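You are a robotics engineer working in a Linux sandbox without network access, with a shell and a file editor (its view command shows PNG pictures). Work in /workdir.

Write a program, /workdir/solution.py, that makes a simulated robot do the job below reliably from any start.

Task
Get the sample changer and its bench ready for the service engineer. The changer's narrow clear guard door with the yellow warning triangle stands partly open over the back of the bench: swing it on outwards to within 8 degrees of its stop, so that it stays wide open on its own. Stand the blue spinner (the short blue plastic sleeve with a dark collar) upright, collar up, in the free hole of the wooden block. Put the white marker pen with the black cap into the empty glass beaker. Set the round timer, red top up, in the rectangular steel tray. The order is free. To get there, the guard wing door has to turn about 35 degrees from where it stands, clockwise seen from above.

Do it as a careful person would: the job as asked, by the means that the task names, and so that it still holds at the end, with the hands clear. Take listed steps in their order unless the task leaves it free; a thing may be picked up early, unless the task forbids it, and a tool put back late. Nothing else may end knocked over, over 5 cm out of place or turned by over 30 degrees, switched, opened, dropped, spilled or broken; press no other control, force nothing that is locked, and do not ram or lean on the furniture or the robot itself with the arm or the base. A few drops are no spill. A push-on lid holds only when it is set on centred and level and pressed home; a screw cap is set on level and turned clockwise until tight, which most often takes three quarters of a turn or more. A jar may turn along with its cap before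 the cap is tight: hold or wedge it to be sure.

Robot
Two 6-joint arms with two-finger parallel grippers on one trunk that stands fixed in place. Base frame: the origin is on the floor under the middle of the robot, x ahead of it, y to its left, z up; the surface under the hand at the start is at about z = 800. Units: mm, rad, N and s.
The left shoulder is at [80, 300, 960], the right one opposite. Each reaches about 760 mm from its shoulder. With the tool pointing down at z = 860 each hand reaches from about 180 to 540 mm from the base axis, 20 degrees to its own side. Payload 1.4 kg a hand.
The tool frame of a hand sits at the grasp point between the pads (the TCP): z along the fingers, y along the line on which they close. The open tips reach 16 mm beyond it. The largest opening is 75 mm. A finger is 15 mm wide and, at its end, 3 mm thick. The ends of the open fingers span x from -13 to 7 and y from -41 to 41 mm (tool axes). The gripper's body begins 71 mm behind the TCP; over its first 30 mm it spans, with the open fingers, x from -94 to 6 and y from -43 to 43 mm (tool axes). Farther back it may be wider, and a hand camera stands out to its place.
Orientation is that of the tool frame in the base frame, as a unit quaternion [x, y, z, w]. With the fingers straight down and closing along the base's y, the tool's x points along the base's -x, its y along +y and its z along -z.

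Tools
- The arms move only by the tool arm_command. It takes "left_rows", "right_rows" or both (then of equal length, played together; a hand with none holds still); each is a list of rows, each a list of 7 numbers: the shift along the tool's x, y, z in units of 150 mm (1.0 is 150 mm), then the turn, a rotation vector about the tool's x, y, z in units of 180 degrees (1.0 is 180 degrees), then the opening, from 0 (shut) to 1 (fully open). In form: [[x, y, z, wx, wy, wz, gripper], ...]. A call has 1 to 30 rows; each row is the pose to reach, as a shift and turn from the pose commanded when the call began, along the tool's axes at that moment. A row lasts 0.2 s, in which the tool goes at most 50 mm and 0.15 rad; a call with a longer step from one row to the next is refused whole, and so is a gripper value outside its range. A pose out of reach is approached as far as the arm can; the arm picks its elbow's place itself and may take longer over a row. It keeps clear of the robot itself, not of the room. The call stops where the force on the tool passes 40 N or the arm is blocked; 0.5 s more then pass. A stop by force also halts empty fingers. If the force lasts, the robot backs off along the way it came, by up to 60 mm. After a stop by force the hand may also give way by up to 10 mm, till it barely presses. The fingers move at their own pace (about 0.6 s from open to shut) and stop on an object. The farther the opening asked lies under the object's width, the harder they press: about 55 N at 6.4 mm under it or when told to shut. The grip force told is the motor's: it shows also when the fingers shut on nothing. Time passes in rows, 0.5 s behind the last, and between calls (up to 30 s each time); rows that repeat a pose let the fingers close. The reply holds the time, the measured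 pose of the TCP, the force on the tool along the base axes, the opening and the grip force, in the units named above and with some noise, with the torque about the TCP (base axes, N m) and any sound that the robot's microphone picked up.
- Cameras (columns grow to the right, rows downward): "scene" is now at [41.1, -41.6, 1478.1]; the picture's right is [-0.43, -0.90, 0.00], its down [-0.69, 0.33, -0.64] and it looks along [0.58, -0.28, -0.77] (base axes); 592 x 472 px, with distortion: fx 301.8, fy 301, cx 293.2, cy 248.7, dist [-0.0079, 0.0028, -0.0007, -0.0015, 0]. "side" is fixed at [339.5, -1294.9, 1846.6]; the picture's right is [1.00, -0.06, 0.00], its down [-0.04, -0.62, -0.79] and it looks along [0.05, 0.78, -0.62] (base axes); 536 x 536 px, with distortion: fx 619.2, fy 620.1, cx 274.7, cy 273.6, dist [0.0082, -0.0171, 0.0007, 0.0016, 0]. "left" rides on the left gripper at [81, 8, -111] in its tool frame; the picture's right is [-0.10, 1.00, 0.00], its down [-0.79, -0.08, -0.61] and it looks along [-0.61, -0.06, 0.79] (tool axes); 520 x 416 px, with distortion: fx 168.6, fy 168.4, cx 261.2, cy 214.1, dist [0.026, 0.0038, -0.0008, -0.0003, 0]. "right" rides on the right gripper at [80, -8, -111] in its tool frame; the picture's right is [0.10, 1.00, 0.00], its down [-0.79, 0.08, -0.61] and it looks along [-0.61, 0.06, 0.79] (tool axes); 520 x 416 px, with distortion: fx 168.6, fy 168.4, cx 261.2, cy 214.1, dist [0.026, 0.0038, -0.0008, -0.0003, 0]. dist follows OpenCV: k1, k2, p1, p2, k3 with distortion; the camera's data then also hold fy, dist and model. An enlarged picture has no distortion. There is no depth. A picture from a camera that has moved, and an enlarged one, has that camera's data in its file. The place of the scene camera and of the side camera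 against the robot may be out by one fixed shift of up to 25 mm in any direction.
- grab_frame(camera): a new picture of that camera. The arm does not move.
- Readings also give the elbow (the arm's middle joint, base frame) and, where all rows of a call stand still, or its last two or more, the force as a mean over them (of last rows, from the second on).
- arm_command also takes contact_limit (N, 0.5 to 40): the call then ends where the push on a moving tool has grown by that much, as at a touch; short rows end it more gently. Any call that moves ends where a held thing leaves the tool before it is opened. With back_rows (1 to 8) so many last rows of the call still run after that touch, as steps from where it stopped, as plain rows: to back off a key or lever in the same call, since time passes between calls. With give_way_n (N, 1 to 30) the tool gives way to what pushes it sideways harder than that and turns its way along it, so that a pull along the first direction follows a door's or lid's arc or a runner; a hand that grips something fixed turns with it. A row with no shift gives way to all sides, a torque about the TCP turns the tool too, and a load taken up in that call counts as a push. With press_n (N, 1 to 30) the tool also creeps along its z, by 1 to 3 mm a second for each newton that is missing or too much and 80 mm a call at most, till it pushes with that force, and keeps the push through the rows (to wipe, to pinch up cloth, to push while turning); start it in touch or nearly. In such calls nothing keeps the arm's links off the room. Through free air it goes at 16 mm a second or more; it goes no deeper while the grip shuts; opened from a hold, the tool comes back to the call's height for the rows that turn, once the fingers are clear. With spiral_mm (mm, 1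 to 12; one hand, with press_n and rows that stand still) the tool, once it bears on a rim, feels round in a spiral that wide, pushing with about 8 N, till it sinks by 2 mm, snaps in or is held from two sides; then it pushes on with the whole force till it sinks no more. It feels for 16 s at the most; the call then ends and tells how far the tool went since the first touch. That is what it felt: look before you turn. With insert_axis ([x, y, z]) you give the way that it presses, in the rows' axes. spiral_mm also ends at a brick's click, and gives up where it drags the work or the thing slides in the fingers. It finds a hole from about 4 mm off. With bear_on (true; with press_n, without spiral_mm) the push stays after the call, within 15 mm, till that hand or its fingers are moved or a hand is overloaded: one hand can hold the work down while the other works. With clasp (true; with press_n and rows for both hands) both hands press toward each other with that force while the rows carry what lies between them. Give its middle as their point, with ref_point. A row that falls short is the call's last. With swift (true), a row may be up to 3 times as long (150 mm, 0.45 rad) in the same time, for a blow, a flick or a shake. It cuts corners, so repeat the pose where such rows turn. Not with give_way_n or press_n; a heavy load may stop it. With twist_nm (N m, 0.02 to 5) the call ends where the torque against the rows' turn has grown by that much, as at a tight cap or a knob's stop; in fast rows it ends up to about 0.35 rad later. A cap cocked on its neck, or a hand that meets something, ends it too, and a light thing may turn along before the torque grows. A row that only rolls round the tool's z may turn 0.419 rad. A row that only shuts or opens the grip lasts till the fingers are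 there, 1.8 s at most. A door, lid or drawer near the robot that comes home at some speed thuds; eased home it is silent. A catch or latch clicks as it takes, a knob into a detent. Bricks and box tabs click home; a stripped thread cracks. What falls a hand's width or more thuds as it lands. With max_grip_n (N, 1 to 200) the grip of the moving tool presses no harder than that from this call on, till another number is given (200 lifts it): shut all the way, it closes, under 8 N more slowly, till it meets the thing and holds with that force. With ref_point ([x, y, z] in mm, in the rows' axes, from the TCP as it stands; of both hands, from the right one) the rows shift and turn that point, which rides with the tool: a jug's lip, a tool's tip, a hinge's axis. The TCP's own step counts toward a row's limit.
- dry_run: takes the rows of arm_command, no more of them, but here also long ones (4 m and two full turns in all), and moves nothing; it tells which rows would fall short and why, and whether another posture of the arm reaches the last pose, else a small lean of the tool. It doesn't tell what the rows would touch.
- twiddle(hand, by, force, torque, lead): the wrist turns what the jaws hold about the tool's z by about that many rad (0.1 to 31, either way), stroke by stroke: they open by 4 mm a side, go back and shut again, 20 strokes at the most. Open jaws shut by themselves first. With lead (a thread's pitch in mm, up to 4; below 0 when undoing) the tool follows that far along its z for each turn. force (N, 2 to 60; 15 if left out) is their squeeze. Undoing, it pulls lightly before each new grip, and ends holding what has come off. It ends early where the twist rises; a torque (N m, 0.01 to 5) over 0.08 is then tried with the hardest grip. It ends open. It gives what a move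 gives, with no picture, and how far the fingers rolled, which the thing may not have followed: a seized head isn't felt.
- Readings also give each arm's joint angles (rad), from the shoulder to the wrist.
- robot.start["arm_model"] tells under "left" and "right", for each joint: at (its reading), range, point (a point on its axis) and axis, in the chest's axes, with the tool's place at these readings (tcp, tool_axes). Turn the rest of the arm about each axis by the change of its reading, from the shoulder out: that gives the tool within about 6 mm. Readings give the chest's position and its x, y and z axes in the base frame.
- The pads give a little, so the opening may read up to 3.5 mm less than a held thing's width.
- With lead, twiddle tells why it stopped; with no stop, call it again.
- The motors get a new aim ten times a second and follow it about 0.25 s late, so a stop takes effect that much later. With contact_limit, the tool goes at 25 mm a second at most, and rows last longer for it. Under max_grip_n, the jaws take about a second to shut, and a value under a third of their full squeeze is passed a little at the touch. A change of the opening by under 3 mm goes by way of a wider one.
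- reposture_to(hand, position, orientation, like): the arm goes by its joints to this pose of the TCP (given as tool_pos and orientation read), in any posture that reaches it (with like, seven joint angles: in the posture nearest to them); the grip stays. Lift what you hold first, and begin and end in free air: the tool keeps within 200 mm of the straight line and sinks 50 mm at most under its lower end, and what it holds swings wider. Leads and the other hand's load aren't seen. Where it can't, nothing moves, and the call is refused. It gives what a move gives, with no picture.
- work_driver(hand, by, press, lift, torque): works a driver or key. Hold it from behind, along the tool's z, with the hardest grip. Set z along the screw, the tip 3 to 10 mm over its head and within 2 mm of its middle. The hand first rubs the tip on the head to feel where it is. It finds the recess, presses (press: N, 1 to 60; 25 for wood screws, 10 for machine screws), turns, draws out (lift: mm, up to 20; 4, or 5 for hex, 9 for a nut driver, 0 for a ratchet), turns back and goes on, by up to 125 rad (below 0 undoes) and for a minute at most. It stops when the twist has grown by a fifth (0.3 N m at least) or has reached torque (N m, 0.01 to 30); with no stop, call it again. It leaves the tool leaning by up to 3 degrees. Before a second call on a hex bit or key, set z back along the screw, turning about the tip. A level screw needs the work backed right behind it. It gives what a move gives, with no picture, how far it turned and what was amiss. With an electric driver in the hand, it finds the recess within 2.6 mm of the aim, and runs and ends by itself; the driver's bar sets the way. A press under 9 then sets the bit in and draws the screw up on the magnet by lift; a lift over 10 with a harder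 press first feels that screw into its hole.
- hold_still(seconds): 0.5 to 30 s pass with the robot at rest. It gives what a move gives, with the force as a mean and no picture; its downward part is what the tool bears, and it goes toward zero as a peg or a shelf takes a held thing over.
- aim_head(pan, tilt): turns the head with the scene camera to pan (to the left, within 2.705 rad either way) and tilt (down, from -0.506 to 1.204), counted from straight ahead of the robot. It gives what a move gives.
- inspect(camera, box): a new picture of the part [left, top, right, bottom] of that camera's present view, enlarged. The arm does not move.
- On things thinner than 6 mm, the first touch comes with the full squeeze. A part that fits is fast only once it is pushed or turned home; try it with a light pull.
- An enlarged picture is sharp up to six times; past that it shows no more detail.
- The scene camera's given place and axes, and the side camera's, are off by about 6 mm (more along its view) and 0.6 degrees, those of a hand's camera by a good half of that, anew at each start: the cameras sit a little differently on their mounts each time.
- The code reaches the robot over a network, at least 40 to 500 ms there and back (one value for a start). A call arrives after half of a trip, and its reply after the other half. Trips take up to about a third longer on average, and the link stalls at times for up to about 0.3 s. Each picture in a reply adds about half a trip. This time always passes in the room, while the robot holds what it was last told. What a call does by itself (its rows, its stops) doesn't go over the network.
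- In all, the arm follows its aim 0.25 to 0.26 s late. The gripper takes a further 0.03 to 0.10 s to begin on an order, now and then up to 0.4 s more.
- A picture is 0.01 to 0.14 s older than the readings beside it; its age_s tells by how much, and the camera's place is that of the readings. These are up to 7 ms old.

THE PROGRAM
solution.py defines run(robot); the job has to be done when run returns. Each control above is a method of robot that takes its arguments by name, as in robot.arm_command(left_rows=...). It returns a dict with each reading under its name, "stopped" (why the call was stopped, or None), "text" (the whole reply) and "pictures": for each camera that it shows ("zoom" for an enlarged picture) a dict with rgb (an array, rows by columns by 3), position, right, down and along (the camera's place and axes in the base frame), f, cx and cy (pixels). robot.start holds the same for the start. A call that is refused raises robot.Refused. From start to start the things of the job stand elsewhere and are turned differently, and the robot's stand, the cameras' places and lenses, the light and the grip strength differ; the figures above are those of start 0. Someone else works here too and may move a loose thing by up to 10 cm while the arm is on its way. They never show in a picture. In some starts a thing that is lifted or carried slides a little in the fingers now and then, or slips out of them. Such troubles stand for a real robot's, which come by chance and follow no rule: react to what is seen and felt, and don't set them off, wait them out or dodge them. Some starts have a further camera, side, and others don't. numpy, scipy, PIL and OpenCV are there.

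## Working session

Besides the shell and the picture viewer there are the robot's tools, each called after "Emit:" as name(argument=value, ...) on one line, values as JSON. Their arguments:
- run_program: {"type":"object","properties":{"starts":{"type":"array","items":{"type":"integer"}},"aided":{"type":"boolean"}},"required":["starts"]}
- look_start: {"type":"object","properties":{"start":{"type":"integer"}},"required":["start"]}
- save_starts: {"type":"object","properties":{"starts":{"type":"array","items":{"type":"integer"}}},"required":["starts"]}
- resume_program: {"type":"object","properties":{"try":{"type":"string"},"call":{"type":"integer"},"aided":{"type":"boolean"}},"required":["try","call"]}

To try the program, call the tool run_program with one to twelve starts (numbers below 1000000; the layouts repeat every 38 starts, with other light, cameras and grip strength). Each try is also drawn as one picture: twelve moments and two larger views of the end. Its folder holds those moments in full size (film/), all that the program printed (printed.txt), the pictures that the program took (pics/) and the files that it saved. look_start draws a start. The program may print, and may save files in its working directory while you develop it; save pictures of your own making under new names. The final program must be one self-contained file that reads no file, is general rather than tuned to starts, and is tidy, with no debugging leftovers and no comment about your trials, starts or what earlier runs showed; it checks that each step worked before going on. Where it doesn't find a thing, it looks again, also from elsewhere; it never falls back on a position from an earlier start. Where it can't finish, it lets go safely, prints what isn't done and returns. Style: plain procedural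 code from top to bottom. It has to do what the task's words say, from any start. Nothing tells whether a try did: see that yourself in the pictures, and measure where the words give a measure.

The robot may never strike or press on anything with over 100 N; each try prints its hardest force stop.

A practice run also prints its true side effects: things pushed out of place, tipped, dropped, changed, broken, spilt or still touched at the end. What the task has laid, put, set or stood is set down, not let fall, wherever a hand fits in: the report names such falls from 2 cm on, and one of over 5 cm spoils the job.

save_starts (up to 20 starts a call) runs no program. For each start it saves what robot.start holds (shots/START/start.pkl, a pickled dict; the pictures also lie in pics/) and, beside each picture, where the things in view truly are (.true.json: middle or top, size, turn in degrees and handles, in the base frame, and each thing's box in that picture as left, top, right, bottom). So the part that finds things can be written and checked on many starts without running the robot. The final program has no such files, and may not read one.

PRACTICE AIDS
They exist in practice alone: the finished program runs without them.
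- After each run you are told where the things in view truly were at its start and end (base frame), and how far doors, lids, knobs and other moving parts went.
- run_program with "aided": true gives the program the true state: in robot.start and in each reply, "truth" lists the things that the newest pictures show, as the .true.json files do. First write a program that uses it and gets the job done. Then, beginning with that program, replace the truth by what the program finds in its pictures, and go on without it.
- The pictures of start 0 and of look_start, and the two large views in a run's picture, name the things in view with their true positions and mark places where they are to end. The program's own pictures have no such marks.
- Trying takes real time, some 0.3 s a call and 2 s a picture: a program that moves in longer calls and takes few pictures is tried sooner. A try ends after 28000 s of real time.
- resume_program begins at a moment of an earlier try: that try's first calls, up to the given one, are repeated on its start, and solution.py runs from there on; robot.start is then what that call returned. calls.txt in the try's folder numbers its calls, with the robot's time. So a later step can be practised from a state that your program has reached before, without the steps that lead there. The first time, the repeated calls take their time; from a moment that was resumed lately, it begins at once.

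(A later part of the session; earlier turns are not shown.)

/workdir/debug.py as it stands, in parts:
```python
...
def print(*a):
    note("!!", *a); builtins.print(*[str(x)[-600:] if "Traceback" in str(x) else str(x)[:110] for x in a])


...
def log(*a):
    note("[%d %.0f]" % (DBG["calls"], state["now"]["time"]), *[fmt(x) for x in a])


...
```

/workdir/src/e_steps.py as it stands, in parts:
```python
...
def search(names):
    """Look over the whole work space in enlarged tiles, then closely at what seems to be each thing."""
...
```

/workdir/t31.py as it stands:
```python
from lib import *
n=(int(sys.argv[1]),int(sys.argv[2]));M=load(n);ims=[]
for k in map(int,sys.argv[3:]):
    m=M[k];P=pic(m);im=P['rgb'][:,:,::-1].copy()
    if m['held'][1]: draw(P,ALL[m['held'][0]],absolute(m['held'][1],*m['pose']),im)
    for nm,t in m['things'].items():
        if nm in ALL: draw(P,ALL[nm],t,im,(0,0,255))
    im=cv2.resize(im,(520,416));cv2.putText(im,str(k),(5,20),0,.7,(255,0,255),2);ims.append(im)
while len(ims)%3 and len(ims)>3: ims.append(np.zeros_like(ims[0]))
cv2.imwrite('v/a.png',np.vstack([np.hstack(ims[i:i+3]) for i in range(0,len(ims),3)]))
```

```bash
cd /workdir && python3 t31.py 22 34 156 159 161 182 184 188; sed -n 222,234p runs/022_start34/log.txt | cut -c1-170; head -2 runs/022_start34/log.txt; grep -h "grasp pen" runs/0{19,20,21,22}*/log.txt | sed -E 's/.*grasp pen \[[^ ]* +[^ ]* +([^]]*)\].*/\1/' | tr '\n' ' '
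```

```text
    #208 mv l n4 to [  26.9  556.7 1083.9] err [ 0.5  0.  -0.1] rot 0.2 F [0.  1.3 0.9] open 75.1 {'max_grip_n': 200} 
[208 246] way room 28 lift 0 0
    #210 mv l n25 to [388.8 269.3 971.8] err [-3.7  2.8  3.6] rot 0.6 F [-4.8  0.8 -2.9] open 75.1  
    #211 mv l n11 to [279.1  30.8 909. ] err [ 1.7  2.  -0.7] rot 0.4 F [-1.7  3.1 -0.7] open 75.1  
[212 255] far pen {p [279.2 148.6 812.9] x [ -0.2   0.8 -57.3] z [ -0.1 -57.3  -0.8] s 0.60} shift [-0.1 -0.2  0. ]
    #213 mv l n4 to [279.   30.6 861.2] err [ 0.4 -2.5  1.6] rot 0.7 F [-1.9  4.2 -2. ] open 38.0  
    #214 mv l n1 to [279.   30.6 861.2] err [ 0.1 -1.7  0.3] rot 0.2 F [0.3 3.1 0.1] open 38.0  
[215 258] near pen {p [280.6 147.2 820.9] x [ -0.2   2.3 -57.3] z [ -0.5 -57.3  -2.3] s 0.56} [ 0.6 -1.3  5. ]
    #216 mv l n1 to [279.6  29.3 858.2] err [-0.6 -1.   0.7] rot 0.3 F [-1.9  4.2  0.7] open 38.0  
[217 259] near pen {p [280.8 147.1 821.1] x [ -0.4   2.9 -57.2] z [ -0.4 -57.2  -2.9] s 0.70} [ 0.4  0.  -1. ]
    #218 mv l n4 to [280.   29.3 825.2] err [ 0.4 -2.6  0.5] rot 0.4 F [-0.6  3.   1.5] open 38.0  
    #219 mv l n1 to [280.   29.3 825.2] err [ 0.1 -0.3 -0.8] rot 0.1 F [ 0.4 -1.2  1.7] open 38.0  
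[219 261] grasp pen [280.1  29.  824.4] truth (273.00 70.00 809.00)
[0 0] mount left [-2.1 -1.6 -0.4] 0.62
[0 0] mount right [-0.2 -0.9 -1. ] 0.59
821.2 818.4 819.1 819.6 818.1 823.1 823.4 822.9 821.1 819.7 826.6 821.7 824.5 817.  823.2 819.6 818.3 821.2 822.9 824.6 823.5 823.9 824.2 824.9 826.  818.1 819.1 820.8 817.  821.8 823.7 823.4 824.4 825.1 823.9 829.5 822.2 820.3 816.8 825.9 818.9 816.4 820.2 817.7 817.6 819.4 820.1 820.  820.4 823.1 825.4 820.7 824.9 823.8 826.1 823.9 823.6 823.6 827.9 832.8 833.6 824.4 823.5 818.  818.7 825.5 825.5 
```

View /workdir/v/a.png

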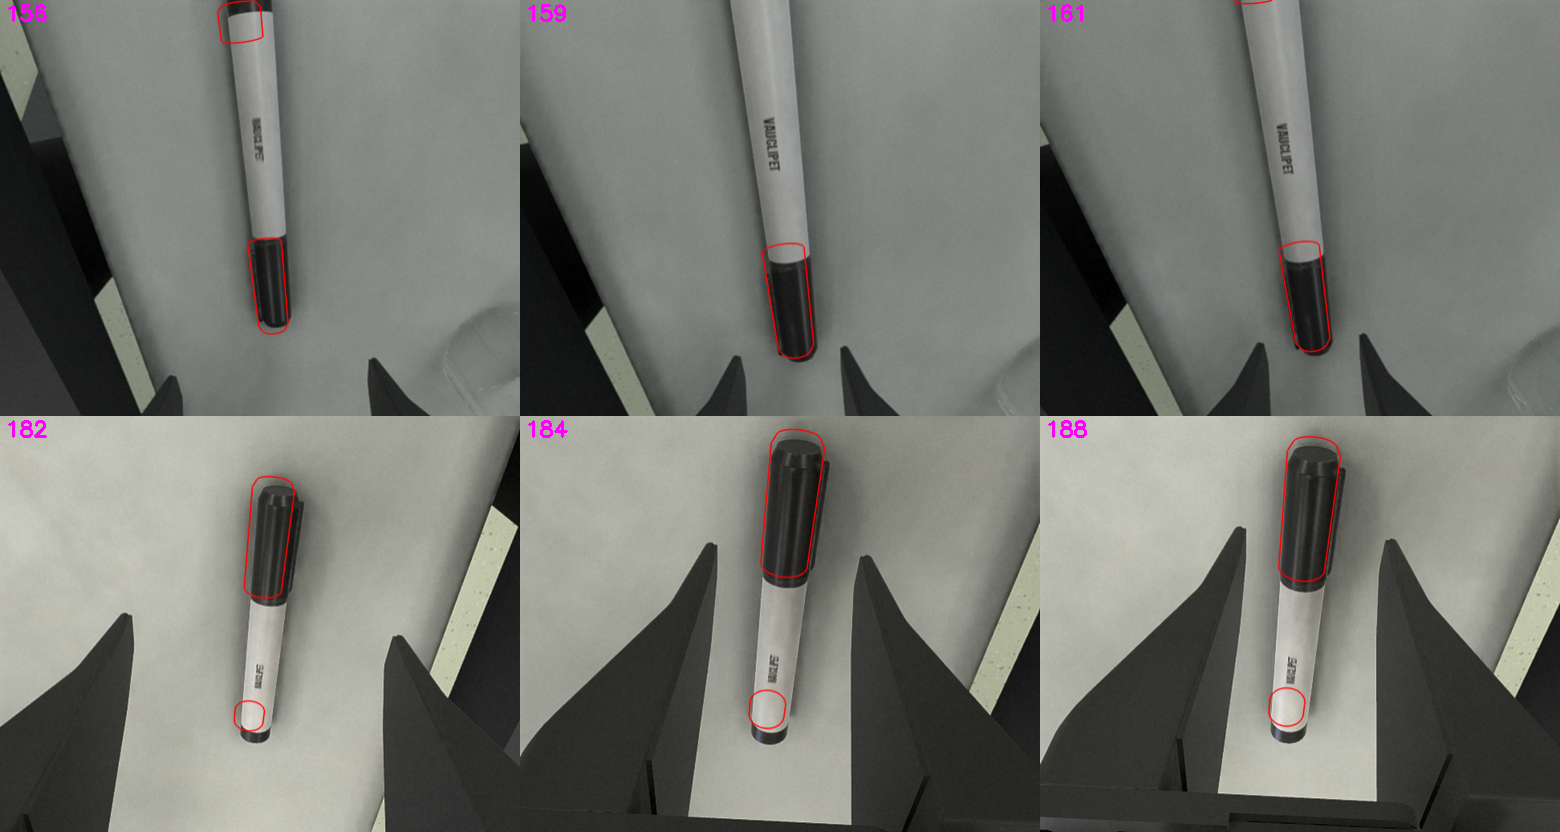

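```bash
cd /workdir && grep -h "grasp spinner" runs/0{19,20,21,22}*/log.txt | sed -E 's/.*grasp spinner \[[^ ]* +[^ ]* +([^]]*)\].*/\1/' | tr '\n' ' '; echo; grep -h "grasp timer" runs/0{19,20,21,22}*/log.txt | sed -E 's/.*grasp timer \[[^ ]* +[^ ]* +([^]]*)\].*/\1/' | tr '\n' ' '; echo; grep -n "GRIP_AT\|grip_point" src/*.py | cut -c1-190; cat > t47.py <<'E'
import re,glob,numpy as np
v=lambda s:np.array(s.split(),float)
Z=[]
for f in sorted(glob.glob('runs/0*/log.txt')):
    if int(f[5:8])<18: continue
    for l in open(f):
        if (m:=re.search(r'#(\d+) mv . n\d+ to \[([^\]]*)\] err \[([^\]]*)\] rot (\S+) F \[([^\]]*)\] open \S+ *$',l)):
            e=v(m[3])
            if e[2]>11: print(f[5:17],l.strip()[:120])
E
python3 t47.py
```

```text
823.  825.6 819.9 828.7 821.8 820.2 819.5 814.3 821.6 -101.4  818.7 824.5 817.3 827.6 822.4 828.6 822.9 822.1 818.1 818.9 819.3 819.4 824.2 822.1 820.1 827.5 829.1 831.4 819.3 822.5 816.4 818.1 818.2 819.1 820.4 823.2 823.5 825.  821.7 824.  820.1 825.6 -153.2  821.2 826.5 827.3 823.  821.2 824.1 827.1 824.  825.8 824.5 -152.6  820.9 826.9 824.8 821.  -121.7  822.8 
-186.7  826.3 828.9 -176.1  827.5 -137.5  830.8 -257.5  826.1 -203.   828.3 829.8 -127.8  828.1 -135.5  828.4 -229.7  828.9 -161.   824.3 831.7 830.9 826.9 -268.8  826.  -200.8  823.3 -219.9  826.8 -155.5  826.7 -159.   824.8 -140.5  829.2 -215.   825.6 -133.2  827.3 -150.8  830.2 -274.4  827.8 -281.9  826.1 830.4 -182.7  825.1 -202.7  827.4 828.2 -119.9  830.3 826.6 830.9 824.7 828.9 828.3 827.4 826.7 829.5 830.6 
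src/d_plan.py:24:GRIP_AT = {"timer": (53.0, -31.0), "tipped timer": (20.0, 0.0), "spinner": (68.0, 7.0), "pen": (118.0, 10.0)}
src/d_plan.py:92:    (along, above), (turn, tilt, lean) = GRIP_AT[name], grasp
src/d_plan.py:158:    grip = point(thing, [0, 0, GRIP_AT[name][0]])
src/e_steps.py:133:    grip_point, found = [0, 0, GRIP_AT[name][0]], []
src/e_steps.py:134:    pinch = point(held, grip_point)
src/e_steps.py:140:        near = norm(point(thing, grip_point) - pinch) < 16 + 1.5 * slid
src/e_steps.py:146:    log("in hand", name, pinch, np.degrees(np.arcsin(held["R"][0, 2])), "->", point(state["held"][hand], grip_point), np.degrees(np.arcsin(state["held"][hand]["R"][:2, 2])
src/e_steps.py:147:    return bool(thing) and norm(point(thing, grip_point) - pinch) < SLIDE and thing["R"][:, 2] @ held["R"][:, 2] > 0.99
src/e_steps.py:205:    grip_point = [0, 0, GRIP_AT[name][0]]
src/e_steps.py:206:    shift = (point(seen, grip_point) - point(things[name], grip_point)) * [1, 1, 0]
src/e_steps.py:211:        shift = (point(seen, grip_point) - point(things.get(name, seen), grip_point)) * [1, 1, 0]
src/e_steps.py:231:    pinch = point(held, grip_point)
src/e_steps.py:238:    if norm(point(state["held"][hand], grip_point) - pinch) > SLIDE:
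src/e_steps.py:255:    return GRIP_AT[name][0] * (axis - unit(axis * [1, 1, 0])) * (name in RODS and axis[2] > 0.25)
src/e_steps.py:265:        rod, length = absolute(state["held"][hand], p, R), GRIP_AT[name][0]
018_start0/l #44 mv r n23 to [340.5 -34.2 885.5] err [ 1.1  3.5 12.6] rot 1.3 F [-1.3 -0.5  1.8] open 18.7
018_start0/l #248 mv r n7 to [ 357.   146.6 1042.4] err [ 2.5 -3.2 15.2] rot 1.8 F [-6.3 -7.5 -5.4] open 19.1
018_start13/ #80 mv r n9 to [318.1  74.9 860.5] err [-1.   2.4 11.3] rot 1.4 F [-3.1 -5.6 -1.2] open 19.1
018_start13/ #115 mv l n7 to [ 509.9    5.1 1037.1] err [ 0.6 -1.3 14.1] rot 2.4 F [-7.2  5.3 -4.9] open 19.1
018_start13/ #182 mv r n2 to [ 561.2 -137.4  981.1] err [ 4.8  1.9 20.9] rot 2.5 F [2.8 0.1 2.3] open 24.1
018_start13/ #231 mv r n3 to [ 563.1 -145.6  962. ] err [ 1.5 -0.4 11.8] rot 1.0 F [1.3 0.4 1.6] open 23.8
018_start2/l #140 mv l n1 to [502.3 -48.6 993.9] err [-0.6  0.6 17.5] rot 2.3 F [-7.6 10.6 -4.7] open 23.4
018_start2/l #220 mv l n1 to [504.8 -48.1 991.7] err [-0.5  0.6 16. ] rot 2.4 F [-6.9 10.5 -3.9] open 23.4
018_start2/l #292 mv r n3 to [343.9  46.9 824.9] err [ 2.3  3.4 12.8] rot 1.7 F [2.3 5.2 0.4] open 44.1
018_start2/l #302 mv r n2 to [510.9 -32.1 980.4] err [ 1.5  0.8 15.7] rot 1.8 F [1.1 1.5 3.1] open 24.0
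018_start2/l #308 mv r n3 to [510.1 -41.2 970.6] err [ 2.1  0.7 11.3] rot 0.9 F [3.1 2.  1.8] open 24.0
018_start31/ #120 mv r n1 to [514.8 -49.7 978.8] err [ 1.   0.1 11.9] rot 1.8 F [3.8 1.5 1.9] open 24.0
019_start15/ #117 mv r n1 to [ 534.2 -169.8  979. ] err [ 4.4  1.6 17.5] rot 2.4 F [ 0.8 -0.1  2.3] open 23.5
019_start15/ #164 mv l n3 to [316.6  22.2 822.6] err [ 2.7 -5.4 13.8] rot 2.3 F [-0.4  0.8  1.9] open 38.1
019_start20/ #40 mv r n6 to [381.5  70.9 829.6] err [ 1.5  2.9 13.1] rot 1.4 F [ 0.  -0.7  2.9] open 75.0
019_start25/ #133 mv r n1 to [ 526.  -216.2  979.7] err [ 2.8 -0.2 14.2] rot 2.0 F [ 0.7  0.5 -0.1] open 23.6
019_start25/ #184 mv r n4 to [357.5 -47.6 859. ] err [ 8.   0.2 14.2] rot 1.9 F [2.7 2.  0.7] open 16.7
019_start25/ #219 mv r n7 to [ 470.4   90.2 1043.2] err [-0.8  0.8 15.9] rot 2.2 F [-6.7 -7.4 -5.9] open 16.7
019_start32/ #47 mv r n1 to [ 368.6 -493.5  883.4] err [ 5.  -1.3 11.5] rot 1.8 F [ 3.1 -2.3  0.2] open 61.3
019_start32/ #221 mv r n4 to [ 525.8 -222.1  980.5] err [ 1.4  0.5 12.7] rot 1.8 F [0.9 0.4 2. ] open 23.4
019_start34/ #44 mv r n1 to [ 369.3 -444.2  886.4] err [ 7.7 -2.8 11.7] rot 2.4 F [ 1.4 -1.3  1.5] open 61.0
019_start34/ #80 mv r n4 to [269.3 135.8 859. ] err [ 1.5  6.1 12.8] rot 1.5 F [-4.6 -8.6 -1. ] open 19.1
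019_start8/l #123 mv r n3 to [265.2  31.9 824.5] err [ 4.2  4.5 12.3] rot 2.1 F [0.5 0.1 2.8] open 37.8
019_start8/l #130 mv r n8 to [314.4 135.7 859. ] err [ 2.9  1.5 11.2] rot 1.2 F [ -5.5 -12.5  -1.5] open 18.9
019_start8/l #137 mv r n2 to [317.  135.9 926. ] err [ 0.2  2.3 15.6] rot 2.2 F [-3.9 -8.6 -1.9] open 35.8
019_start8/l #169 mv l n7 to [ 454.3    7.2 1034.4] err [-0.1  1.4 12.2] rot 1.7 F [-7.   6.  -4.3] open 18.9
020_start1/l #220 mv r n1 to [ 536.7 -184.1  979.3] err [ 1.3  0.9 15.9] rot 1.7 F [-3.5 -0.5 -0.5] open 24.0
020_start1/l #531 mv l n25 to [375.   99.9 896.1] err [ 2.2 -4.2 12.5] rot 2.1 F [ 0.4 -2.5  1.1] open 16.5
020_start11/ #226 mv r n4 to [345.1 111.  823.4] err [ 0.9  5.3 17.8] rot 2.1 F [0.8 1.3 0.6] open 44.0
020_start16/ #45 mv r n1 to [ 377.8 -353.6  885.4] err [ 4.6  0.3 11.5] rot 1.5 F [ 0.3 -1.   1. ] open 60.9
020_start22/ #342 mv r n4 to [514.3  54.2 979. ] err [ 0.4 -2.6 11.2] rot 1.7 F [-11.1  -8.6  -4.4] open 23.5
020_start22/ #363 mv r n2 to [ 513.4   56.  1030.3] err [-2.7 -1.3 17.4] rot 2.3 F [-5.8 -5.9 -3.3] open 23.5
020_start29/ #166 mv r n7 to [ 438.4  158.  1048.5] err [ -8.6 -11.   12. ] rot 1.8 F [-5.4 -5.4 -4.1] open 19.0
020_start29/ #167 mv r n2 to [ 438.4  158.  1048.5] err [-7.7 -9.7 14.9] rot 2.3 F [-3.  -2.5 -1.8] open 19.0
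020_start29/ #271 mv r n3 to [ 565.4 -196.2  978.2] err [-1.1 -0.5 12.2] rot 1.3 F [-7.5 -0.8 -1.7] open 23.8
020_start5/l #208 mv r n4 to [303.3  44.2 824.1] err [ 2.   5.4 12.2] rot 1.9 F [-0.4 -0.1  1.7] open 43.7
021_start1/l #312 mv l n7 to [ 465.4   -2.2 1064. ] err [ 0.8 -1.  13. ] rot 2.2 F [-6.8  4.6 -6.3] open 17.6
021_start16/ #154 mv l n4 to [507.9 -44.6 974.6] err [ 0.4  3.7 14.5] rot 2.2 F [-7.1  8.8 -2.6] open 23.4
021_start16/ #197 mv l n1 to [522.6 -47.4 988.1] err [ 2.  -0.2 11.9] rot 1.7 F [ 1.9 -3.2  2.1] open 23.4
021_start29/ #118 mv r n4 to [318.5 -21.1 823.2] err [ 4.7  5.7 11.7] rot 1.8 F [-0.9  0.1  1.2] open 37.6
021_start29/ #276 mv r n1 to [ 517.3 -216.3  983.7] err [ 3.5 -0.1 12.5] rot 1.9 F [ 3.3 -0.2  2. ] open 24.1
022_start10/ #265 mv r n7 to [ 379.2  169.7 1045.1] err [ 0.5 -1.1 15.9] rot 2.3 F [-6.2 -9.4 -6.1] open 19.0
022_start23/ #148 mv r n1 to [ 524.5 -170.1  980.7] err [ 2.3  0.4 13.3] rot 1.8 F [4.9 0.8 2.3] open 23.5
022_start23/ #210 mv l n4 to [382.7  77.3 867. ] err [11.9 -4.3 39.8] rot 7.4 F [-4.9  1.1 13.5] open 38.1
022_start23/ #211 mv l n3 to [382.7  77.3 867. ] err [ 9.9 -3.3 36.1] rot 6.4 F [-5.  -2.1 25.8] open 38.6
022_start23/ #287 mv r n7 to [ 473.7  144.4 1038.4] err [-3.4  0.5 18.3] rot 2.5 F [-5.  -4.8 -2.5] open 16.7
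022_start23/ #288 mv r n2 to [ 473.7  144.4 1038.4] err [-3.3  0.5 18.4] rot 2.5 F [-3.8 -2.8 -1.3] open 16.7
022_start31/ #116 mv r n1 to [479.2 -76.3 979.6] err [ 0.5  0.  11.2] rot 1.5 F [0.3 0.1 3.2] open 23.4
022_start34/ #189 mv r n4 to [268.6  24.7 834.9] err [ 2.6  4.1 11.7] rot 1.8 F [0.5 1.3 2.8] open 38.0
022_start4/l #76 mv r n4 to [277.5 155.1 827.6] err [ 2.7  5.  18.1] rot 1.9 F [0.5 1.2 1.5] open 43.8
022_start6/l #164 mv r n2 to [218.8 -32.2 864.7] err [ 1.8  2.2 12.1] rot 1.6 F [0.5 1.9 0.7] open 61.0
022_start6/l #290 mv r n2 to [214.1 -29.  867. ] err [ 3.8  4.  11.7] rot 2.0 F [ 1.1 -0.3  2.1] open 61.6
022_start6/l #658 mv r n7 to [ 445.6   53.4 1051.5] err [ 0.7 -1.4 12.6] rot 1.9 F [-8.6 -6.6 -6.1] open 19.3
```

```bash
cd /workdir && ls && wc -l src/*.py && cat src/a_geometry.py
```

```text
L
S
beak.pkl
build.py
core.py
debug.py
e1.py
e10.py
e11.py
e12.py
e13.py
e2.py
e3.py
e4.py
e5.py
e6.py
e7.py
e8.py
e9.py
ed.py
hooks.py
kin.py
layouts.pkl
lib.py
mont.py
pics
runs
shots
show.py
solution.py
src
src_v20
src_v21
start0
t1.py
t10.py
t11.py
t12.py
t13.py
t14.py
t15.py
t16.py
t17.py
t18.py
t19.py
t2.py
t20.py
t21.py
t22.py
t23.py
t24.py
t25.py
t26.py
t27.py
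t28.py
t29.py
t3.py
t30.py
t31.py
t32.py
t33.py
t34.py
t35.py
t36.py
t37.py
t38.py
t39.py
t4.py
t40.py
t41.py
t42.py
t43.py
t44.py
t45.py
t46.py
t47.py
t5.py
t6.py
t7.py
t8.py
t9.py
tab.py
tab2.py
v
vis0.py
   86 src/a_geometry.py
  421 src/b_vision.py
  141 src/c_arms.py
  206 src/d_plan.py
  584 src/e_steps.py
 1438 total
"""Bench job: timer into the tray, spinner into the block, pen into the beaker, guard door wide open.

The head camera finds the things; the hand cameras steer every grasp and insertion.
Lengths are in mm and angles in rad, in the base frame unless a name says otherwise.
"""
import cv2
import numpy as np
from scipy.spatial.transform import Rotation

UP = np.array([0.0, 0.0, 1.0])
BENCH = 800.0
SIDE = {"left": 1, "right": -1}


# ---------------------------------------------------------------- geometry

def from_rotvec(v):
    return cv2.Rodrigues(np.asarray(v, float))[0]


def rot(axes, *angles):
    """Turns about the named axes, each axis as the turns before have left it."""
    R = np.eye(3)
    for axis, angle in zip(axes, angles):
        R = R @ from_rotvec([angle * (axis == name) for name in "XYZ"])
    return R


def to_rotvec(R):
    return Rotation.from_matrix(R).as_rotvec()


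def norm(v):
    return float(np.linalg.norm(v))


def unit(v):
    return np.asarray(v, float) / max(norm(v), 1e-9)


def heading(angle):
    return np.array([np.cos(angle), np.sin(angle), 0.0])


def azimuth(v):
    return float(np.arctan2(v[1], v[0]))


def wrap(angle):
    return (angle + np.pi) % (2 * np.pi) - np.pi


def circle(count):
    return np.arange(count) * 2 * np.pi / count


def turn_between(a, b):
    """The smallest rotation that takes direction a to direction b."""
    axis = np.cross(a, b)
    return from_rotvec(unit(axis) * np.arctan2(norm(axis), a @ b))


def lathe(*profile, n=36):
    """Points of a round body about z, from (radius, z) pairs."""
    a = circle(n)
    return np.vstack([np.c_[r * np.cos(a), r * np.sin(a), np.full(n, z)] for r, z in profile])


def lying(toward, rise=0.0):
    """Axes of a rod on the bench whose z runs toward an azimuth."""
    return rot("ZY", toward, np.pi / 2 - rise)


def relative(thing, p, R):
    """A thing's place and axes in the frame that has its origin at p and the axes R."""
    return dict(thing, p=R.T @ (thing["p"] - p), R=R.T @ thing["R"])


def absolute(thing, p, R):
    return dict(thing, p=p + R @ thing["p"], R=R @ thing["R"])


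def point(thing, local):
    return thing["p"] + np.asarray(local, float) @ thing["R"].T
```

```bash
cd /workdir && cat src/b_vision.py
```

```text
# ---------------------------------------------------------------- shapes of the things
# A shape is a list of (colour, points of a convex part of that colour), with a height and a radius added
# where the part joins another at least as thick. A thing is a dict with its origin p and axes R.
# A rod's origin is its lower end, and its z runs up along it.

TIMER = [("red", lathe((30.5, 48), (30.5, 51), (28, 56)), 48, 30.5)]
SPINNER = [("blue", lathe((6.5, 0), (7.7, 1.2), (8.4, 3.5), (8.4, 50.2)), 50.2, 12.5)]
PEN = [("dark", lathe((7.3, 0), (8.3, 1), (8.3, 9)), 9, 8.3),
       ("dark", lathe((8.8, 86), (8.8, 132), (7.3, 135)), 86, 8.8)]
BEAKER = [("line", lathe((35, 94.5), n=72))]
BLOCK = [("wood", np.array([[sx * (115.5 - a), sy * (25.5 - b), z] for sx in (-1, 1) for sy in (-1, 1)
                            for a, b in ((4, 0), (0, 4)) for z in (0, 56.0)]))]
HOLE_AT, HOLE_DEPTH, HOLE_RADIUS = np.array([90.0, 0.0, 56.0]), 50.0, 9.5
HOLE = [("dark", HOLE_AT + lathe((HOLE_RADIUS, 0)))]
FINGERS = [("dark", np.array([[6.7, 38, 16], [-5, 36.8, 10], [-42, 40.2, -20], [7, 55.7, -45]]) * [1, s, 1])
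           for s in (-1, 1)]
SPINNER_LENGTH, BEAKER_HEIGHT, TRAY_HEIGHT = 74.0, 95.0, 25.0
TRAY_HALF = np.array([100.0, 65.0])
# The door's origin is on the floor under its hinge, with x toward the free edge and y toward its back.
DOOR_SIGN = np.array([130.0, 12.0, 923.0])
DOOR_CORNER = np.array([222.0, 24.0, 1040.0])
DOOR_EDGES = np.array([[[14, 5, 873], [222, 5, 873]], [[14, 5, 893], [202, 5, 893]], [[44, 24, 893], [178, 24, 893]],
                       [[203, 5, 893], [203, 5, 1050]], [[222, 24, 873], [222, 24, 1050]],
                       [[14, 5, 873], [14, 5, 1050]]])
CONTRAST = {"red": 0.05, "blue": 0.025, "wood": 0.02, "dark": 0.04, "line": 0.03, "yellow": 0.03}


# ---------------------------------------------------------------- pictures

def project(pic, points):
    d = np.asarray(points, float) - pic["position"]
    depth = np.maximum(d @ pic["along"], 1.0)
    x, y = d @ pic["right"] / depth, d @ pic["down"] / depth
    if "dist" in pic:
        k1, k2, p1, p2, k3 = pic["dist"]
        r = np.minimum(x * x + y * y, 6.0)
        s = 1 + r * (k1 + r * (k2 + r * k3))
        x, y = x * s + 2 * p1 * x * y + p2 * (r + 2 * x * x), y * s + p1 * (r + 2 * y * y) + 2 * p2 * x * y
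    return np.stack([pic["cx"] + pic["f"] * x, pic["cy"] + pic.get("fy", pic["f"]) * y], -1)


def reframed(pic, p, R):
    """A picture with its camera given in the frame that has its origin at p and the axes R."""
    return dict(pic, position=R.T @ (pic["position"] - p), **{k: R.T @ pic[k] for k in ("right", "down", "along")})


def in_view(pic, uv, border=2):
    h, w = pic["rgb"].shape[:2]
    return (uv[..., 0] > border) & (uv[..., 0] < w - 1 - border) & (uv[..., 1] > border) & (uv[..., 1] < h - 1 - border)


def sample(image, uv):
    uv = np.clip(uv, -9, 9999).astype(np.float32)
    flat = uv.reshape(-1, uv.shape[-2], 2)
    return cv2.remap(image, flat, None, cv2.INTER_LINEAR, borderMode=cv2.BORDER_REPLICATE).reshape(uv.shape[:-1])


def colour(pic, name):
    """How strongly each pixel shows a colour, with the picture's commonest grey taken as white."""
    maps = pic.setdefault("maps", {})
    if not maps:
        rgb = pic["rgb"].astype(np.float32) + 2
        some = rgb[::4, ::4].reshape(-1, 3)
        some = some[some[:, 1] >= 0.6 * np.percentile(some[:, 1], 90)]
        tint = np.log(some[:, [0, 2]] / some[:, [1]])
        white, cast = np.median(some, 0), np.zeros(2)
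        for radius in (0.26, 0.18, 0.12, 0.07):
            grey = np.linalg.norm(tint - cast, axis=1) < radius
            if grey.any():
                white, cast = np.median(some[grey], 0), np.median(tint[grey], 0)
        r, g, b = cv2.split(cv2.GaussianBlur(rgb / white.astype(np.float32), (0, 0), 0.6))
        light = (r + g + b) / 3
        maps.update(red=r - np.maximum(g, b), blue=b - r, wood=np.minimum(r - b, 2 * (g - b)),
                    yellow=np.minimum(r, g) - b, dark=1 - np.maximum(np.maximum(r, g), b), light=light,
                    line=1 - light / cv2.morphologyEx(light, cv2.MORPH_CLOSE, np.ones((9, 9), np.uint8)))
    return maps[name]


def colour_at(pic, name, thing, points):
    return float(np.median(sample(colour(pic, name), project(pic, point(thing, points)))))


def plan_view(pic, name, z, centre, half, step):
    """A colour map redrawn on the level plane at height z, with the places of its cells."""
    x, y = (np.arange(c - h, c + h + step, step) for c, h in zip(centre, np.broadcast_to(half, 2)))
    places = np.stack(np.broadcast_arrays(x[:, None], y[None, :], z), -1)
    uv = project(pic, places)
    image = colour(pic, name)
    pixels_a_cell = step * pic["f"] / norm(np.r_[centre[:2], z] - pic["position"])
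    if pixels_a_cell > 1.5:
        image = cv2.GaussianBlur(image, (0, 0), 0.35 * pixels_a_cell)
    return sample(image, uv) * in_view(pic, uv), places


def blobs(pic, name, levels, z, centre, half, step=1.0, thinnest=7, gap=4):
    """Patches of a colour on a level plane, as (middle, azimuth, length, width), with narrow gaps bridged."""
    view, places = plan_view(pic, name, z, centre, half, step)
    found = []
    for level in levels:
        mask = cv2.morphologyEx((view > level).astype(np.uint8), cv2.MORPH_CLOSE, np.ones((gap, gap), np.uint8))
        mask = cv2.morphologyEx(mask, cv2.MORPH_OPEN, cv2.getStructuringElement(cv2.MORPH_ELLIPSE, (thinnest,) * 2))
        count, labels, stats, _ = cv2.connectedComponentsWithStats(mask)
        for k in range(1, count):
            if stats[k, cv2.CC_STAT_AREA] > 30:
                points = places[labels == k]
                spread, axes = np.linalg.eigh(np.cov(points[:, :2].T))
                width, length = np.sqrt(12 * np.maximum(spread, 0))
                found.append((points.mean(0), azimuth(axes[:, 1]), length, width))
    return found


def silhouette(pic, points, count):
    """Points spread round the outline of a convex part, with its outward normals in the picture."""
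    uv = project(pic, points)
    order = cv2.convexHull(uv.astype(np.float32), returnPoints=False)[:, 0]
    order = np.r_[order, order[0]]
    edges = np.diff(uv[order], axis=0)
    lengths = np.linalg.norm(edges, axis=1) + 1e-9
    run = np.r_[0, np.cumsum(lengths)]
    at = (np.arange(count) + 0.5) / count * run[-1]
    k = np.searchsorted(run, at) - 1
    share = ((at - run[k]) / lengths[k])[:, None]
    return (points[order[k]] * (1 - share) + points[order[k + 1]] * share,
            edges[k][:, ::-1] * [1, -1] / lengths[k, None])


def near_side(pic, points, normals, centre, axis, radius):
    """Where two parts of a rod join, the edge that shows is the near half of the joint, not the far one."""
    eye = unit(np.cross(axis, np.cross(pic["position"] - centre, axis)))
    toward, aside = (points - centre) @ eye, (points - centre) @ np.cross(axis, eye)
    hidden = (np.abs((points - centre) @ axis) < 0.01) & (toward < 0)
    along = unit(project(pic, centre + axis) - project(pic, centre))
    return (points + np.outer(hidden * (np.sqrt(np.maximum(radius ** 2 - aside ** 2, 0)) - toward), eye),
            np.where(hidden[:, None], 2 * np.outer(normals @ along, along) - normals, normals))


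def edge_offsets(pic, name, uv, normals, reach):
    """For each outline point: pixels along its normal to where the colour ends, and whether it does."""
    steps = np.arange(-reach - 1.5, reach + 1.51, 0.5)
    profile = sample(colour(pic, name), uv[:, None] + steps[:, None] * normals[:, None])
    fall = (profile[:, :-4] - profile[:, 4:]) / 2
    steps = steps[2:-2]
    peak = (fall[:, 1:-1] >= fall[:, :-2]) & (fall[:, 1:-1] >= fall[:, 2:])
    k = np.argmax(fall[:, 1:-1] * peak / (1 + (steps[1:-1] / reach) ** 2), axis=1) + 1
    rows = np.arange(len(uv))
    a, b, c = fall[rows, k - 1], fall[rows, k], fall[rows, k + 1]
    offsets = steps[k] + np.clip(0.25 * (a - c) / np.minimum(a - 2 * b + c, -1e-6), -0.5, 0.5)
    return offsets, peak[rows, k - 1] & (b > CONTRAST[name]) & in_view(pic, uv + offsets[:, None] * normals)


def fit(pics, shape, guess, shift, turn, reach=8.0):
    """Move a shape from a guess until its outlines lie on the colour edges of the pictures.

    shift and turn tell how unsure the guess is along and about each axis. The result's
    "score" is the share of the outline in view that lies on an edge.
    """
    sigma = np.r_[np.broadcast_to(shift, 3), np.broadcast_to(turn, 3)] + 1e-6
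    x = np.zeros(6)
    for stage in range(12):
        p, R = guess["p"] + x[:3], from_rotvec(x[3:]) @ guess["R"]
        normal, right, hits, seen = np.diag(sigma ** -2.0), -x / sigma ** 2, 0, 0
        for pic in pics:
            for name, points, *joint in shape:
                points = p + points @ R.T
                points = points[(points - pic["position"]) @ pic["along"] > 15]
                if len(points) < 4:
                    continue
                scale = pic["f"] / np.median((points - pic["position"]) @ pic["along"])
                span = np.ceil(np.clip(reach * scale * 0.7 ** stage, 3, 60))
                points, normals = silhouette(pic, points, 120 if name == "wood" else 60)
                if joint:
                    points, normals = near_side(pic, points, normals, p + joint[0] * R[:, 2], R[:, 2], joint[1])
                uv = project(pic, points)
                offsets, good = edge_offsets(pic, name, uv, normals, span)
                slope = np.stack([((project(pic, points + 0.1 * e) - uv) * normals).sum(1) for e in np.eye(3)], 1) * 10
                slope = np.c_[slope, np.cross(points - p, slope)]
                width = max(0.6, span / 3 if stage < 9 else 0.0)
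                weight = good / (1 + (offsets / width) ** 2) / (2.5 * width) ** 2
                normal += slope.T @ (slope * weight[:, None])
                right += slope.T @ (weight * offsets)
                hits += (good & (np.abs(offsets) < max(1.2, 0.5 * scale))).sum()
                seen += max(in_view(pic, uv).sum(), len(uv) // 2)
        x = x + np.linalg.solve(normal, right)
    return {"p": guess["p"] + x[:3], "R": from_rotvec(x[3:]) @ guess["R"], "score": hits / max(seen, 1)}


def outline_matches(pic, name, z, centre, half, outlines, contrast, step=1.5):
    """Where flat outlines, each (points, normals), lie along edges on a level plane.

    Gives the best few as (score, place, which outline).
    """
    size = int(max(np.abs(points).max() for points, _ in outlines) / step) + 2
    view, places = plan_view(pic, name, z, centre, np.asarray(half) + size * step, step)
    gx, gy = np.gradient(cv2.GaussianBlur(view, (0, 0), 0.6))
    power = gx * gx + gy * gy + contrast ** 2
    fields = [cv2.GaussianBlur(f / power, (0, 0), 1.0) for f in (gx * gx - gy * gy, 2 * gx * gy)]
    scores = []
    for points, normals in outlines:
        cells = tuple(np.round(points / step).astype(int).T + size)
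        total = 0
        for field, weights in zip(fields, (normals[:, 0] ** 2 - normals[:, 1] ** 2, 2 * normals.prod(1))):
            kernel = np.zeros((2 * size + 1, 2 * size + 1), np.float32)
            np.add.at(kernel, cells, weights / len(points))
            total = total + cv2.matchTemplate(field.astype(np.float32), kernel, cv2.TM_CCORR)
        scores.append(total)
    best, which = np.max(scores, 0), np.argmax(scores, 0)
    found = []
    for _ in range(4):
        i, j = np.unravel_index(best.argmax(), best.shape)
        found.append((float(best[i, j]), places[i + size, j + size], int(which[i, j])))
        cv2.circle(best, (int(j), int(i)), int(15 / step), -1.0, -1)
    return found


# ---------------------------------------------------------------- finding the things
# Each finder searches half a width round a centre and gives the best thing or None.

def looseness(pic):
    """How unsure the place and turn of a thing on the bench are in this picture."""
    if pic["camera"] == "scene":
        return (30, 30, 0), (0, 0, 0.5)
    return (30, 30, 12), (0.04, 0.04, 0.5)


def best_of(things, least):
    things = [t for t in things if t["score"] >= least]
    return max(things, key=lambda t: t["score"]) if things else None


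def on_bench(place):
    return np.array([place[0], place[1], BENCH])


def timer_poses(pic, centre, half):
    """What each red patch may be the top of: a timer that stands, leans on something or lies on its side."""
    things = []
    for middle, _, length, width in blobs(pic, "red", (0.3,), BENCH + 53, centre, half, thinnest=3):
        if 35 < length < 90:
            thing = fit([pic], TIMER, {"p": on_bench(middle), "R": np.eye(3)}, *looseness(pic))
            leaning = fit([pic], TIMER, thing, 10, 0.25)
            things += [dict(thing, score=fit([pic], TIMER, thing, 8, 0)["score"]), dict(leaning, score=leaning["score"] - 0.3)]
            for toward in circle(16) if things[-2]["score"] < 0.85 else []:
                guess = {"p": on_bench(middle) + 31 * UP - 52 * heading(toward), "R": lying(toward)}
                rim = silhouette(pic, point(guess, TIMER[0][1]), 12)[0]
                rim = np.mean(near_side(pic, rim, np.zeros((12, 2)), point(guess, [0, 0, 48]), heading(toward), 30.5)[0], 0)
                sight = middle - pic["position"]
                guess["p"] += middle + sight * (rim[2] - middle[2]) / sight[2] - rim
                things.append(fit([pic], TIMER, guess, *looseness(pic)))
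    return things


def stands(thing):
    return thing["R"][2, 2] > 0.6


def find_timer(pic, centre, half):
    thing = best_of(timer_poses(pic, centre, half), 0.5)
    return thing if thing and stands(thing) else None


def find_tipped_timer(pic, centre, half):
    thing = best_of(timer_poses(pic, centre, half), 0.5)
    return thing if thing and not stands(thing) else None


def find_spinner(pic, centre, half):
    things = []
    for middle, angle, length, width in blobs(pic, "blue", (0.15, 0.22), BENCH + 11, centre, half):
        if 28 < length < 80 and 9 < width < 32:
            for toward in (angle, angle + np.pi):
                tip = on_bench(middle) + 8 * UP - 23 * heading(toward)
                thing = fit([pic], SPINNER, {"p": tip, "R": lying(toward, 0.09)}, *looseness(pic), reach=5)
                if along_rod(pic, "dark", thing, 12, [53, 56, 59, 62, 65]) > 0.45:
                    things.append(thing)
    return best_of(things, 0.45)


def along_rod(pic, name, rod, radius, stations, aside=0.0):
    """A colour along a rod, on the line of its skin that faces the camera, or a line beside that."""
    axis = rod["R"][:, 2]
    across = unit(np.cross(axis, pic["position"] - rod["p"]))
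    skin = rod["p"] + radius * np.cross(across, axis) + aside * across
    return float(np.median(sample(colour(pic, name), project(pic, skin + np.outer(stations, axis)))))


def find_pen(pic, centre, half):
    """The black cap, a white barrel with shaded sides, and the black plug at its other end."""
    things, barrel = [], np.arange(14, 82, 3)
    for middle, angle, length, width in blobs(pic, "dark", (0.45, 0.57, 0.68), BENCH + 9, centre, half, 1.0, 11):
        if 35 < length < 75 and 11 < width < 34:
            for toward in (angle, angle + np.pi):
                guesses = [{"p": on_bench(middle) + 9 * UP - s * heading(toward + a), "R": lying(toward + a)}
                           for s in range(98, 125, 3) for a in (-0.12, -0.06, 0, 0.06, 0.12)]
                guess = max(guesses, key=lambda g: sum(along_rod(pic, "dark", g, 7, [3, 6], a) for a in (-4, 0, 4)))
                thing = fit([pic], PEN, guess, *looseness(pic), reach=7)
                white = along_rod(pic, "light", thing, 8, barrel)
                shade = min(along_rod(pic, "light", thing, 0, barrel, a) for a in (-9, -7.5, 7.5, 9))
                if along_rod(pic, "dark", thing, 8, [3, 4.5, 6]) > 0.35 and white > 0.7 and shade < 0.75 * white:
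                    things.append(thing)
    return best_of(things, 0.4)


def find_block(pic, centre, half):
    things = []
    for middle, angle, length, width in blobs(pic, "wood", (0.1, 0.14), BENCH + 28, centre, half, 2.0, gap=19):
        if 170 < length < 330 and 40 < width < 130:
            shift, turn = looseness(pic)
            thing = fit([pic], BLOCK, {"p": on_bench(middle), "R": rot("Z", angle)}, (30, 30, 20), turn, reach=16)
            ends = [dict(thing, R=thing["R"] @ rot("Z", a)) for a in (0, np.pi)]
            things.append(max(ends, key=lambda t: colour_at(pic, "wood", t, HOLE_AT + lathe((16, 0), n=16))
                              - colour_at(pic, "blue", t, HOLE_AT + lathe((5, 24), n=8))))
    return best_of(things, 0.45)


def find_block_by_hole(pic, block):
    """The block from close by, where not all of it may show: each dark round patch is tried as its free hole."""
    hole, guesses = point(block, HOLE_AT), [block]
    for middle, _, length, width in blobs(pic, "dark", (0.55, 0.7), hole[2], hole, 140):
        if width > 10 and length < 30 and colour_at(pic, "wood", {"p": middle, "R": np.eye(3)}, lathe((16, 0))) > 0.1:
            guesses += [dict(block, p=block["p"] + middle - hole + share * (pic["position"] - middle))
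                        for share in (-0.1, 0.03, 0.15)]
    things = [fit([pic], BLOCK + HOLE, guess, 20, (0.05, 0.05, 0.15), reach=12) for guess in guesses]
    return best_of([thing for thing in things if fit([pic], HOLE, thing, 0, 0)["score"] > 0.6], 0.5)


def find_beaker(pic, centre, half):
    """The rim shows as a thin dark line. Its size tells a hand camera how far away it is."""
    ring, near = lathe((1, 0), n=120)[:, :2], pic["camera"] != "scene"
    radii = np.arange(28, 44, 1.5) if near else (32.5, 34, 35.5)
    things = []
    for score, place, k in outline_matches(pic, "line", BENCH + BEAKER_HEIGHT, centre, half,
                                           [(r * ring, ring) for r in radii], 0.015):
        place = place + near * (pic["position"] - place) * (1 - 34.2 / radii[k])
        thing = fit([pic], BEAKER, {"p": place - BEAKER_HEIGHT * UP, "R": np.eye(3)}, *looseness(pic), reach=4)
        rim = point(thing, lathe((33.2, 94.5), (34.2, 94.5), (35.2, 94.5), n=72))
        shown = np.mean(sample(colour(pic, "line"), project(pic, rim)).reshape(3, -1).max(0) > 0.15)
        things.append(dict(thing, score=(score + thing["score"] + shown) / 3))
    return best_of(things, 0.44 if near else 0.55)


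def rectangle(half):
    """Points along the straight sides of a rounded rectangle, and their normals."""
    x, y = (np.arange(-h + 14, h - 14, 2.0) for h in half)
    points = [np.c_[x, np.full(len(x), s * half[1])] for s in (-1, 1)]
    points += [np.c_[np.full(len(y), s * half[0]), y] for s in (-1, 1)]
    return np.vstack(points), np.repeat([[0, 1], [1, 0]], [2 * len(x), 2 * len(y)], axis=0)


def rim_shown(pic, tray, axis, side):
    """The share of one side of the tray along which the picture has a strong edge."""
    points = np.full((12, 40, 3), TRAY_HEIGHT - 1)
    points[..., axis] = side * (TRAY_HALF[axis] + np.arange(-7, 5)[:, None])
    points[..., 1 - axis] = np.linspace(-0.8, 0.8, 40) * TRAY_HALF[1 - axis]
    light = sample(colour(pic, "light"), project(pic, point(tray, points)))
    return float(np.minimum(np.abs(light[3:] - light[:-3]) / 0.15, 1).mean(1).max())


def find_tray(pic, centre, half):
    """The rim gives the rough place; rim and floor together tell the one outline from the other.

    From a hand camera one side is hidden by the hand.
    """
    rim, floor, z = rectangle(TRAY_HALF - 2), rectangle(TRAY_HALF - 6), BENCH + TRAY_HEIGHT - 1
    angles, near = np.arange(0, np.pi, np.pi / 45), pic["camera"] != "scene"
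    outlines = [[part @ rot("Z", a)[:2, :2].T for part in rim] for a in angles]
    things = []
    for _, place, k in outline_matches(pic, "light", z, centre, half, outlines, 0.03, 2.0):
        eye, both = pic["position"] - place, []
        turns = [rot("Z", angles[k] + a) for a in np.arange(-0.06, 0.07, 0.02)]
        for R in turns:
            top, top_normals, low, low_normals = (part @ R[:2, :2].T for part in rim + floor)
            both.append((np.r_[top, low + (eye[:2] - low) * 22 / (eye[2] + 22)], np.r_[top_normals, low_normals]))
        score, place, k = outline_matches(pic, "light", z, place, 36, both, 0.03, 2.0)[0]
        tray = {"p": on_bench(place), "R": turns[k]}
        sides = sorted(rim_shown(pic, tray, axis, side) for axis in (0, 1) for side in (-1, 1))
        things.append(dict(tray, score=(score + sum(sides[near:near + 2])) / 3))
    return best_of(things, 0.5 if near else 0.55)


def door_about(pic, local, place, slack):
    """The door whose frame best lies on the picture's edges, with one point of it near a given place."""
    light, things = colour(pic, "light"), []
    edges = np.linspace(DOOR_EDGES[:, 0], DOOR_EDGES[:, 1], 30, axis=1) - local
    shifts = np.array([[x, y, 0] for x in np.arange(-slack, slack + 1, 1.5) for y in np.arange(-slack, slack + 1, 1.5)])
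    for angle in np.radians(np.arange(-172, -98, 1.0)):
        R = rot("Z", angle)
        uv = project(pic, place + shifts[:, None, None] + edges @ R.T)
        across = (uv[:, :, -1:] - uv[:, :, :1])[..., ::-1] * [1, -1]
        across /= np.linalg.norm(across, axis=-1, keepdims=True)
        scores = np.minimum(np.abs(sample(light, uv + across) - sample(light, uv - across)) / 0.06, 1).mean((1, 2))
        things.append({"p": place + shifts[scores.argmax()] - R @ local, "R": R, "score": scores.max()})
    return best_of(things, 0.0)


def find_door(pic, centre, half):
    return best_of([door_about(pic, DOOR_SIGN, middle, 4.5)
                    for middle, _, length, width in blobs(pic, "yellow", (0.12,), DOOR_SIGN[2], centre, half)
                    if 20 < length < 55 and 9 < width < 36], 0.5)


def spinner_in_block(pic, block):
    """Whether a collar with its pale top stands on the block over the hole, with no blue sleeve showing under it."""
    seated = {"p": point(block, HOLE_AT) - HOLE_DEPTH * UP, "R": np.eye(3)}
    top = lathe((7, SPINNER_LENGTH), n=12)
    return (colour_at(pic, "wood", seated, top) < 0.5 * colour_at(pic, "wood", block, HOLE_AT + lathe((19, 0), n=24))
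            and colour_at(pic, "dark", seated, top) < 0.45
            and along_rod(pic, "dark", seated, 12, range(52, 67)) > 0.45
            and along_rod(pic, "blue", seated, 12, range(50, 57)) < 0.1)


def pen_in_beaker(pic, beaker):
    """Whether a pen leans in the beaker, cap up."""
    cap = lathe((4, 95), (4, 110), (4, 125), n=6)
    guesses = [{"p": beaker["p"] + 7 * UP - 20 * heading(toward), "R": rot("ZY", toward, lean)}
               for toward in circle(30) for lean in (0.15, 0.3, 0.45)]
    guesses.sort(key=lambda g: -sample(colour(pic, "dark"), project(pic, point(g, cap))).mean())
    pens = [fit([pic], PEN, guess, (8, 8, 2), 0.1) for guess in guesses[:5]]
    return best_of([pen for pen in pens if colour_at(pic, "dark", pen, cap) > 0.5
                    and norm((pen["p"] - beaker["p"])[:2]) < 33], 0.35) is not None
```

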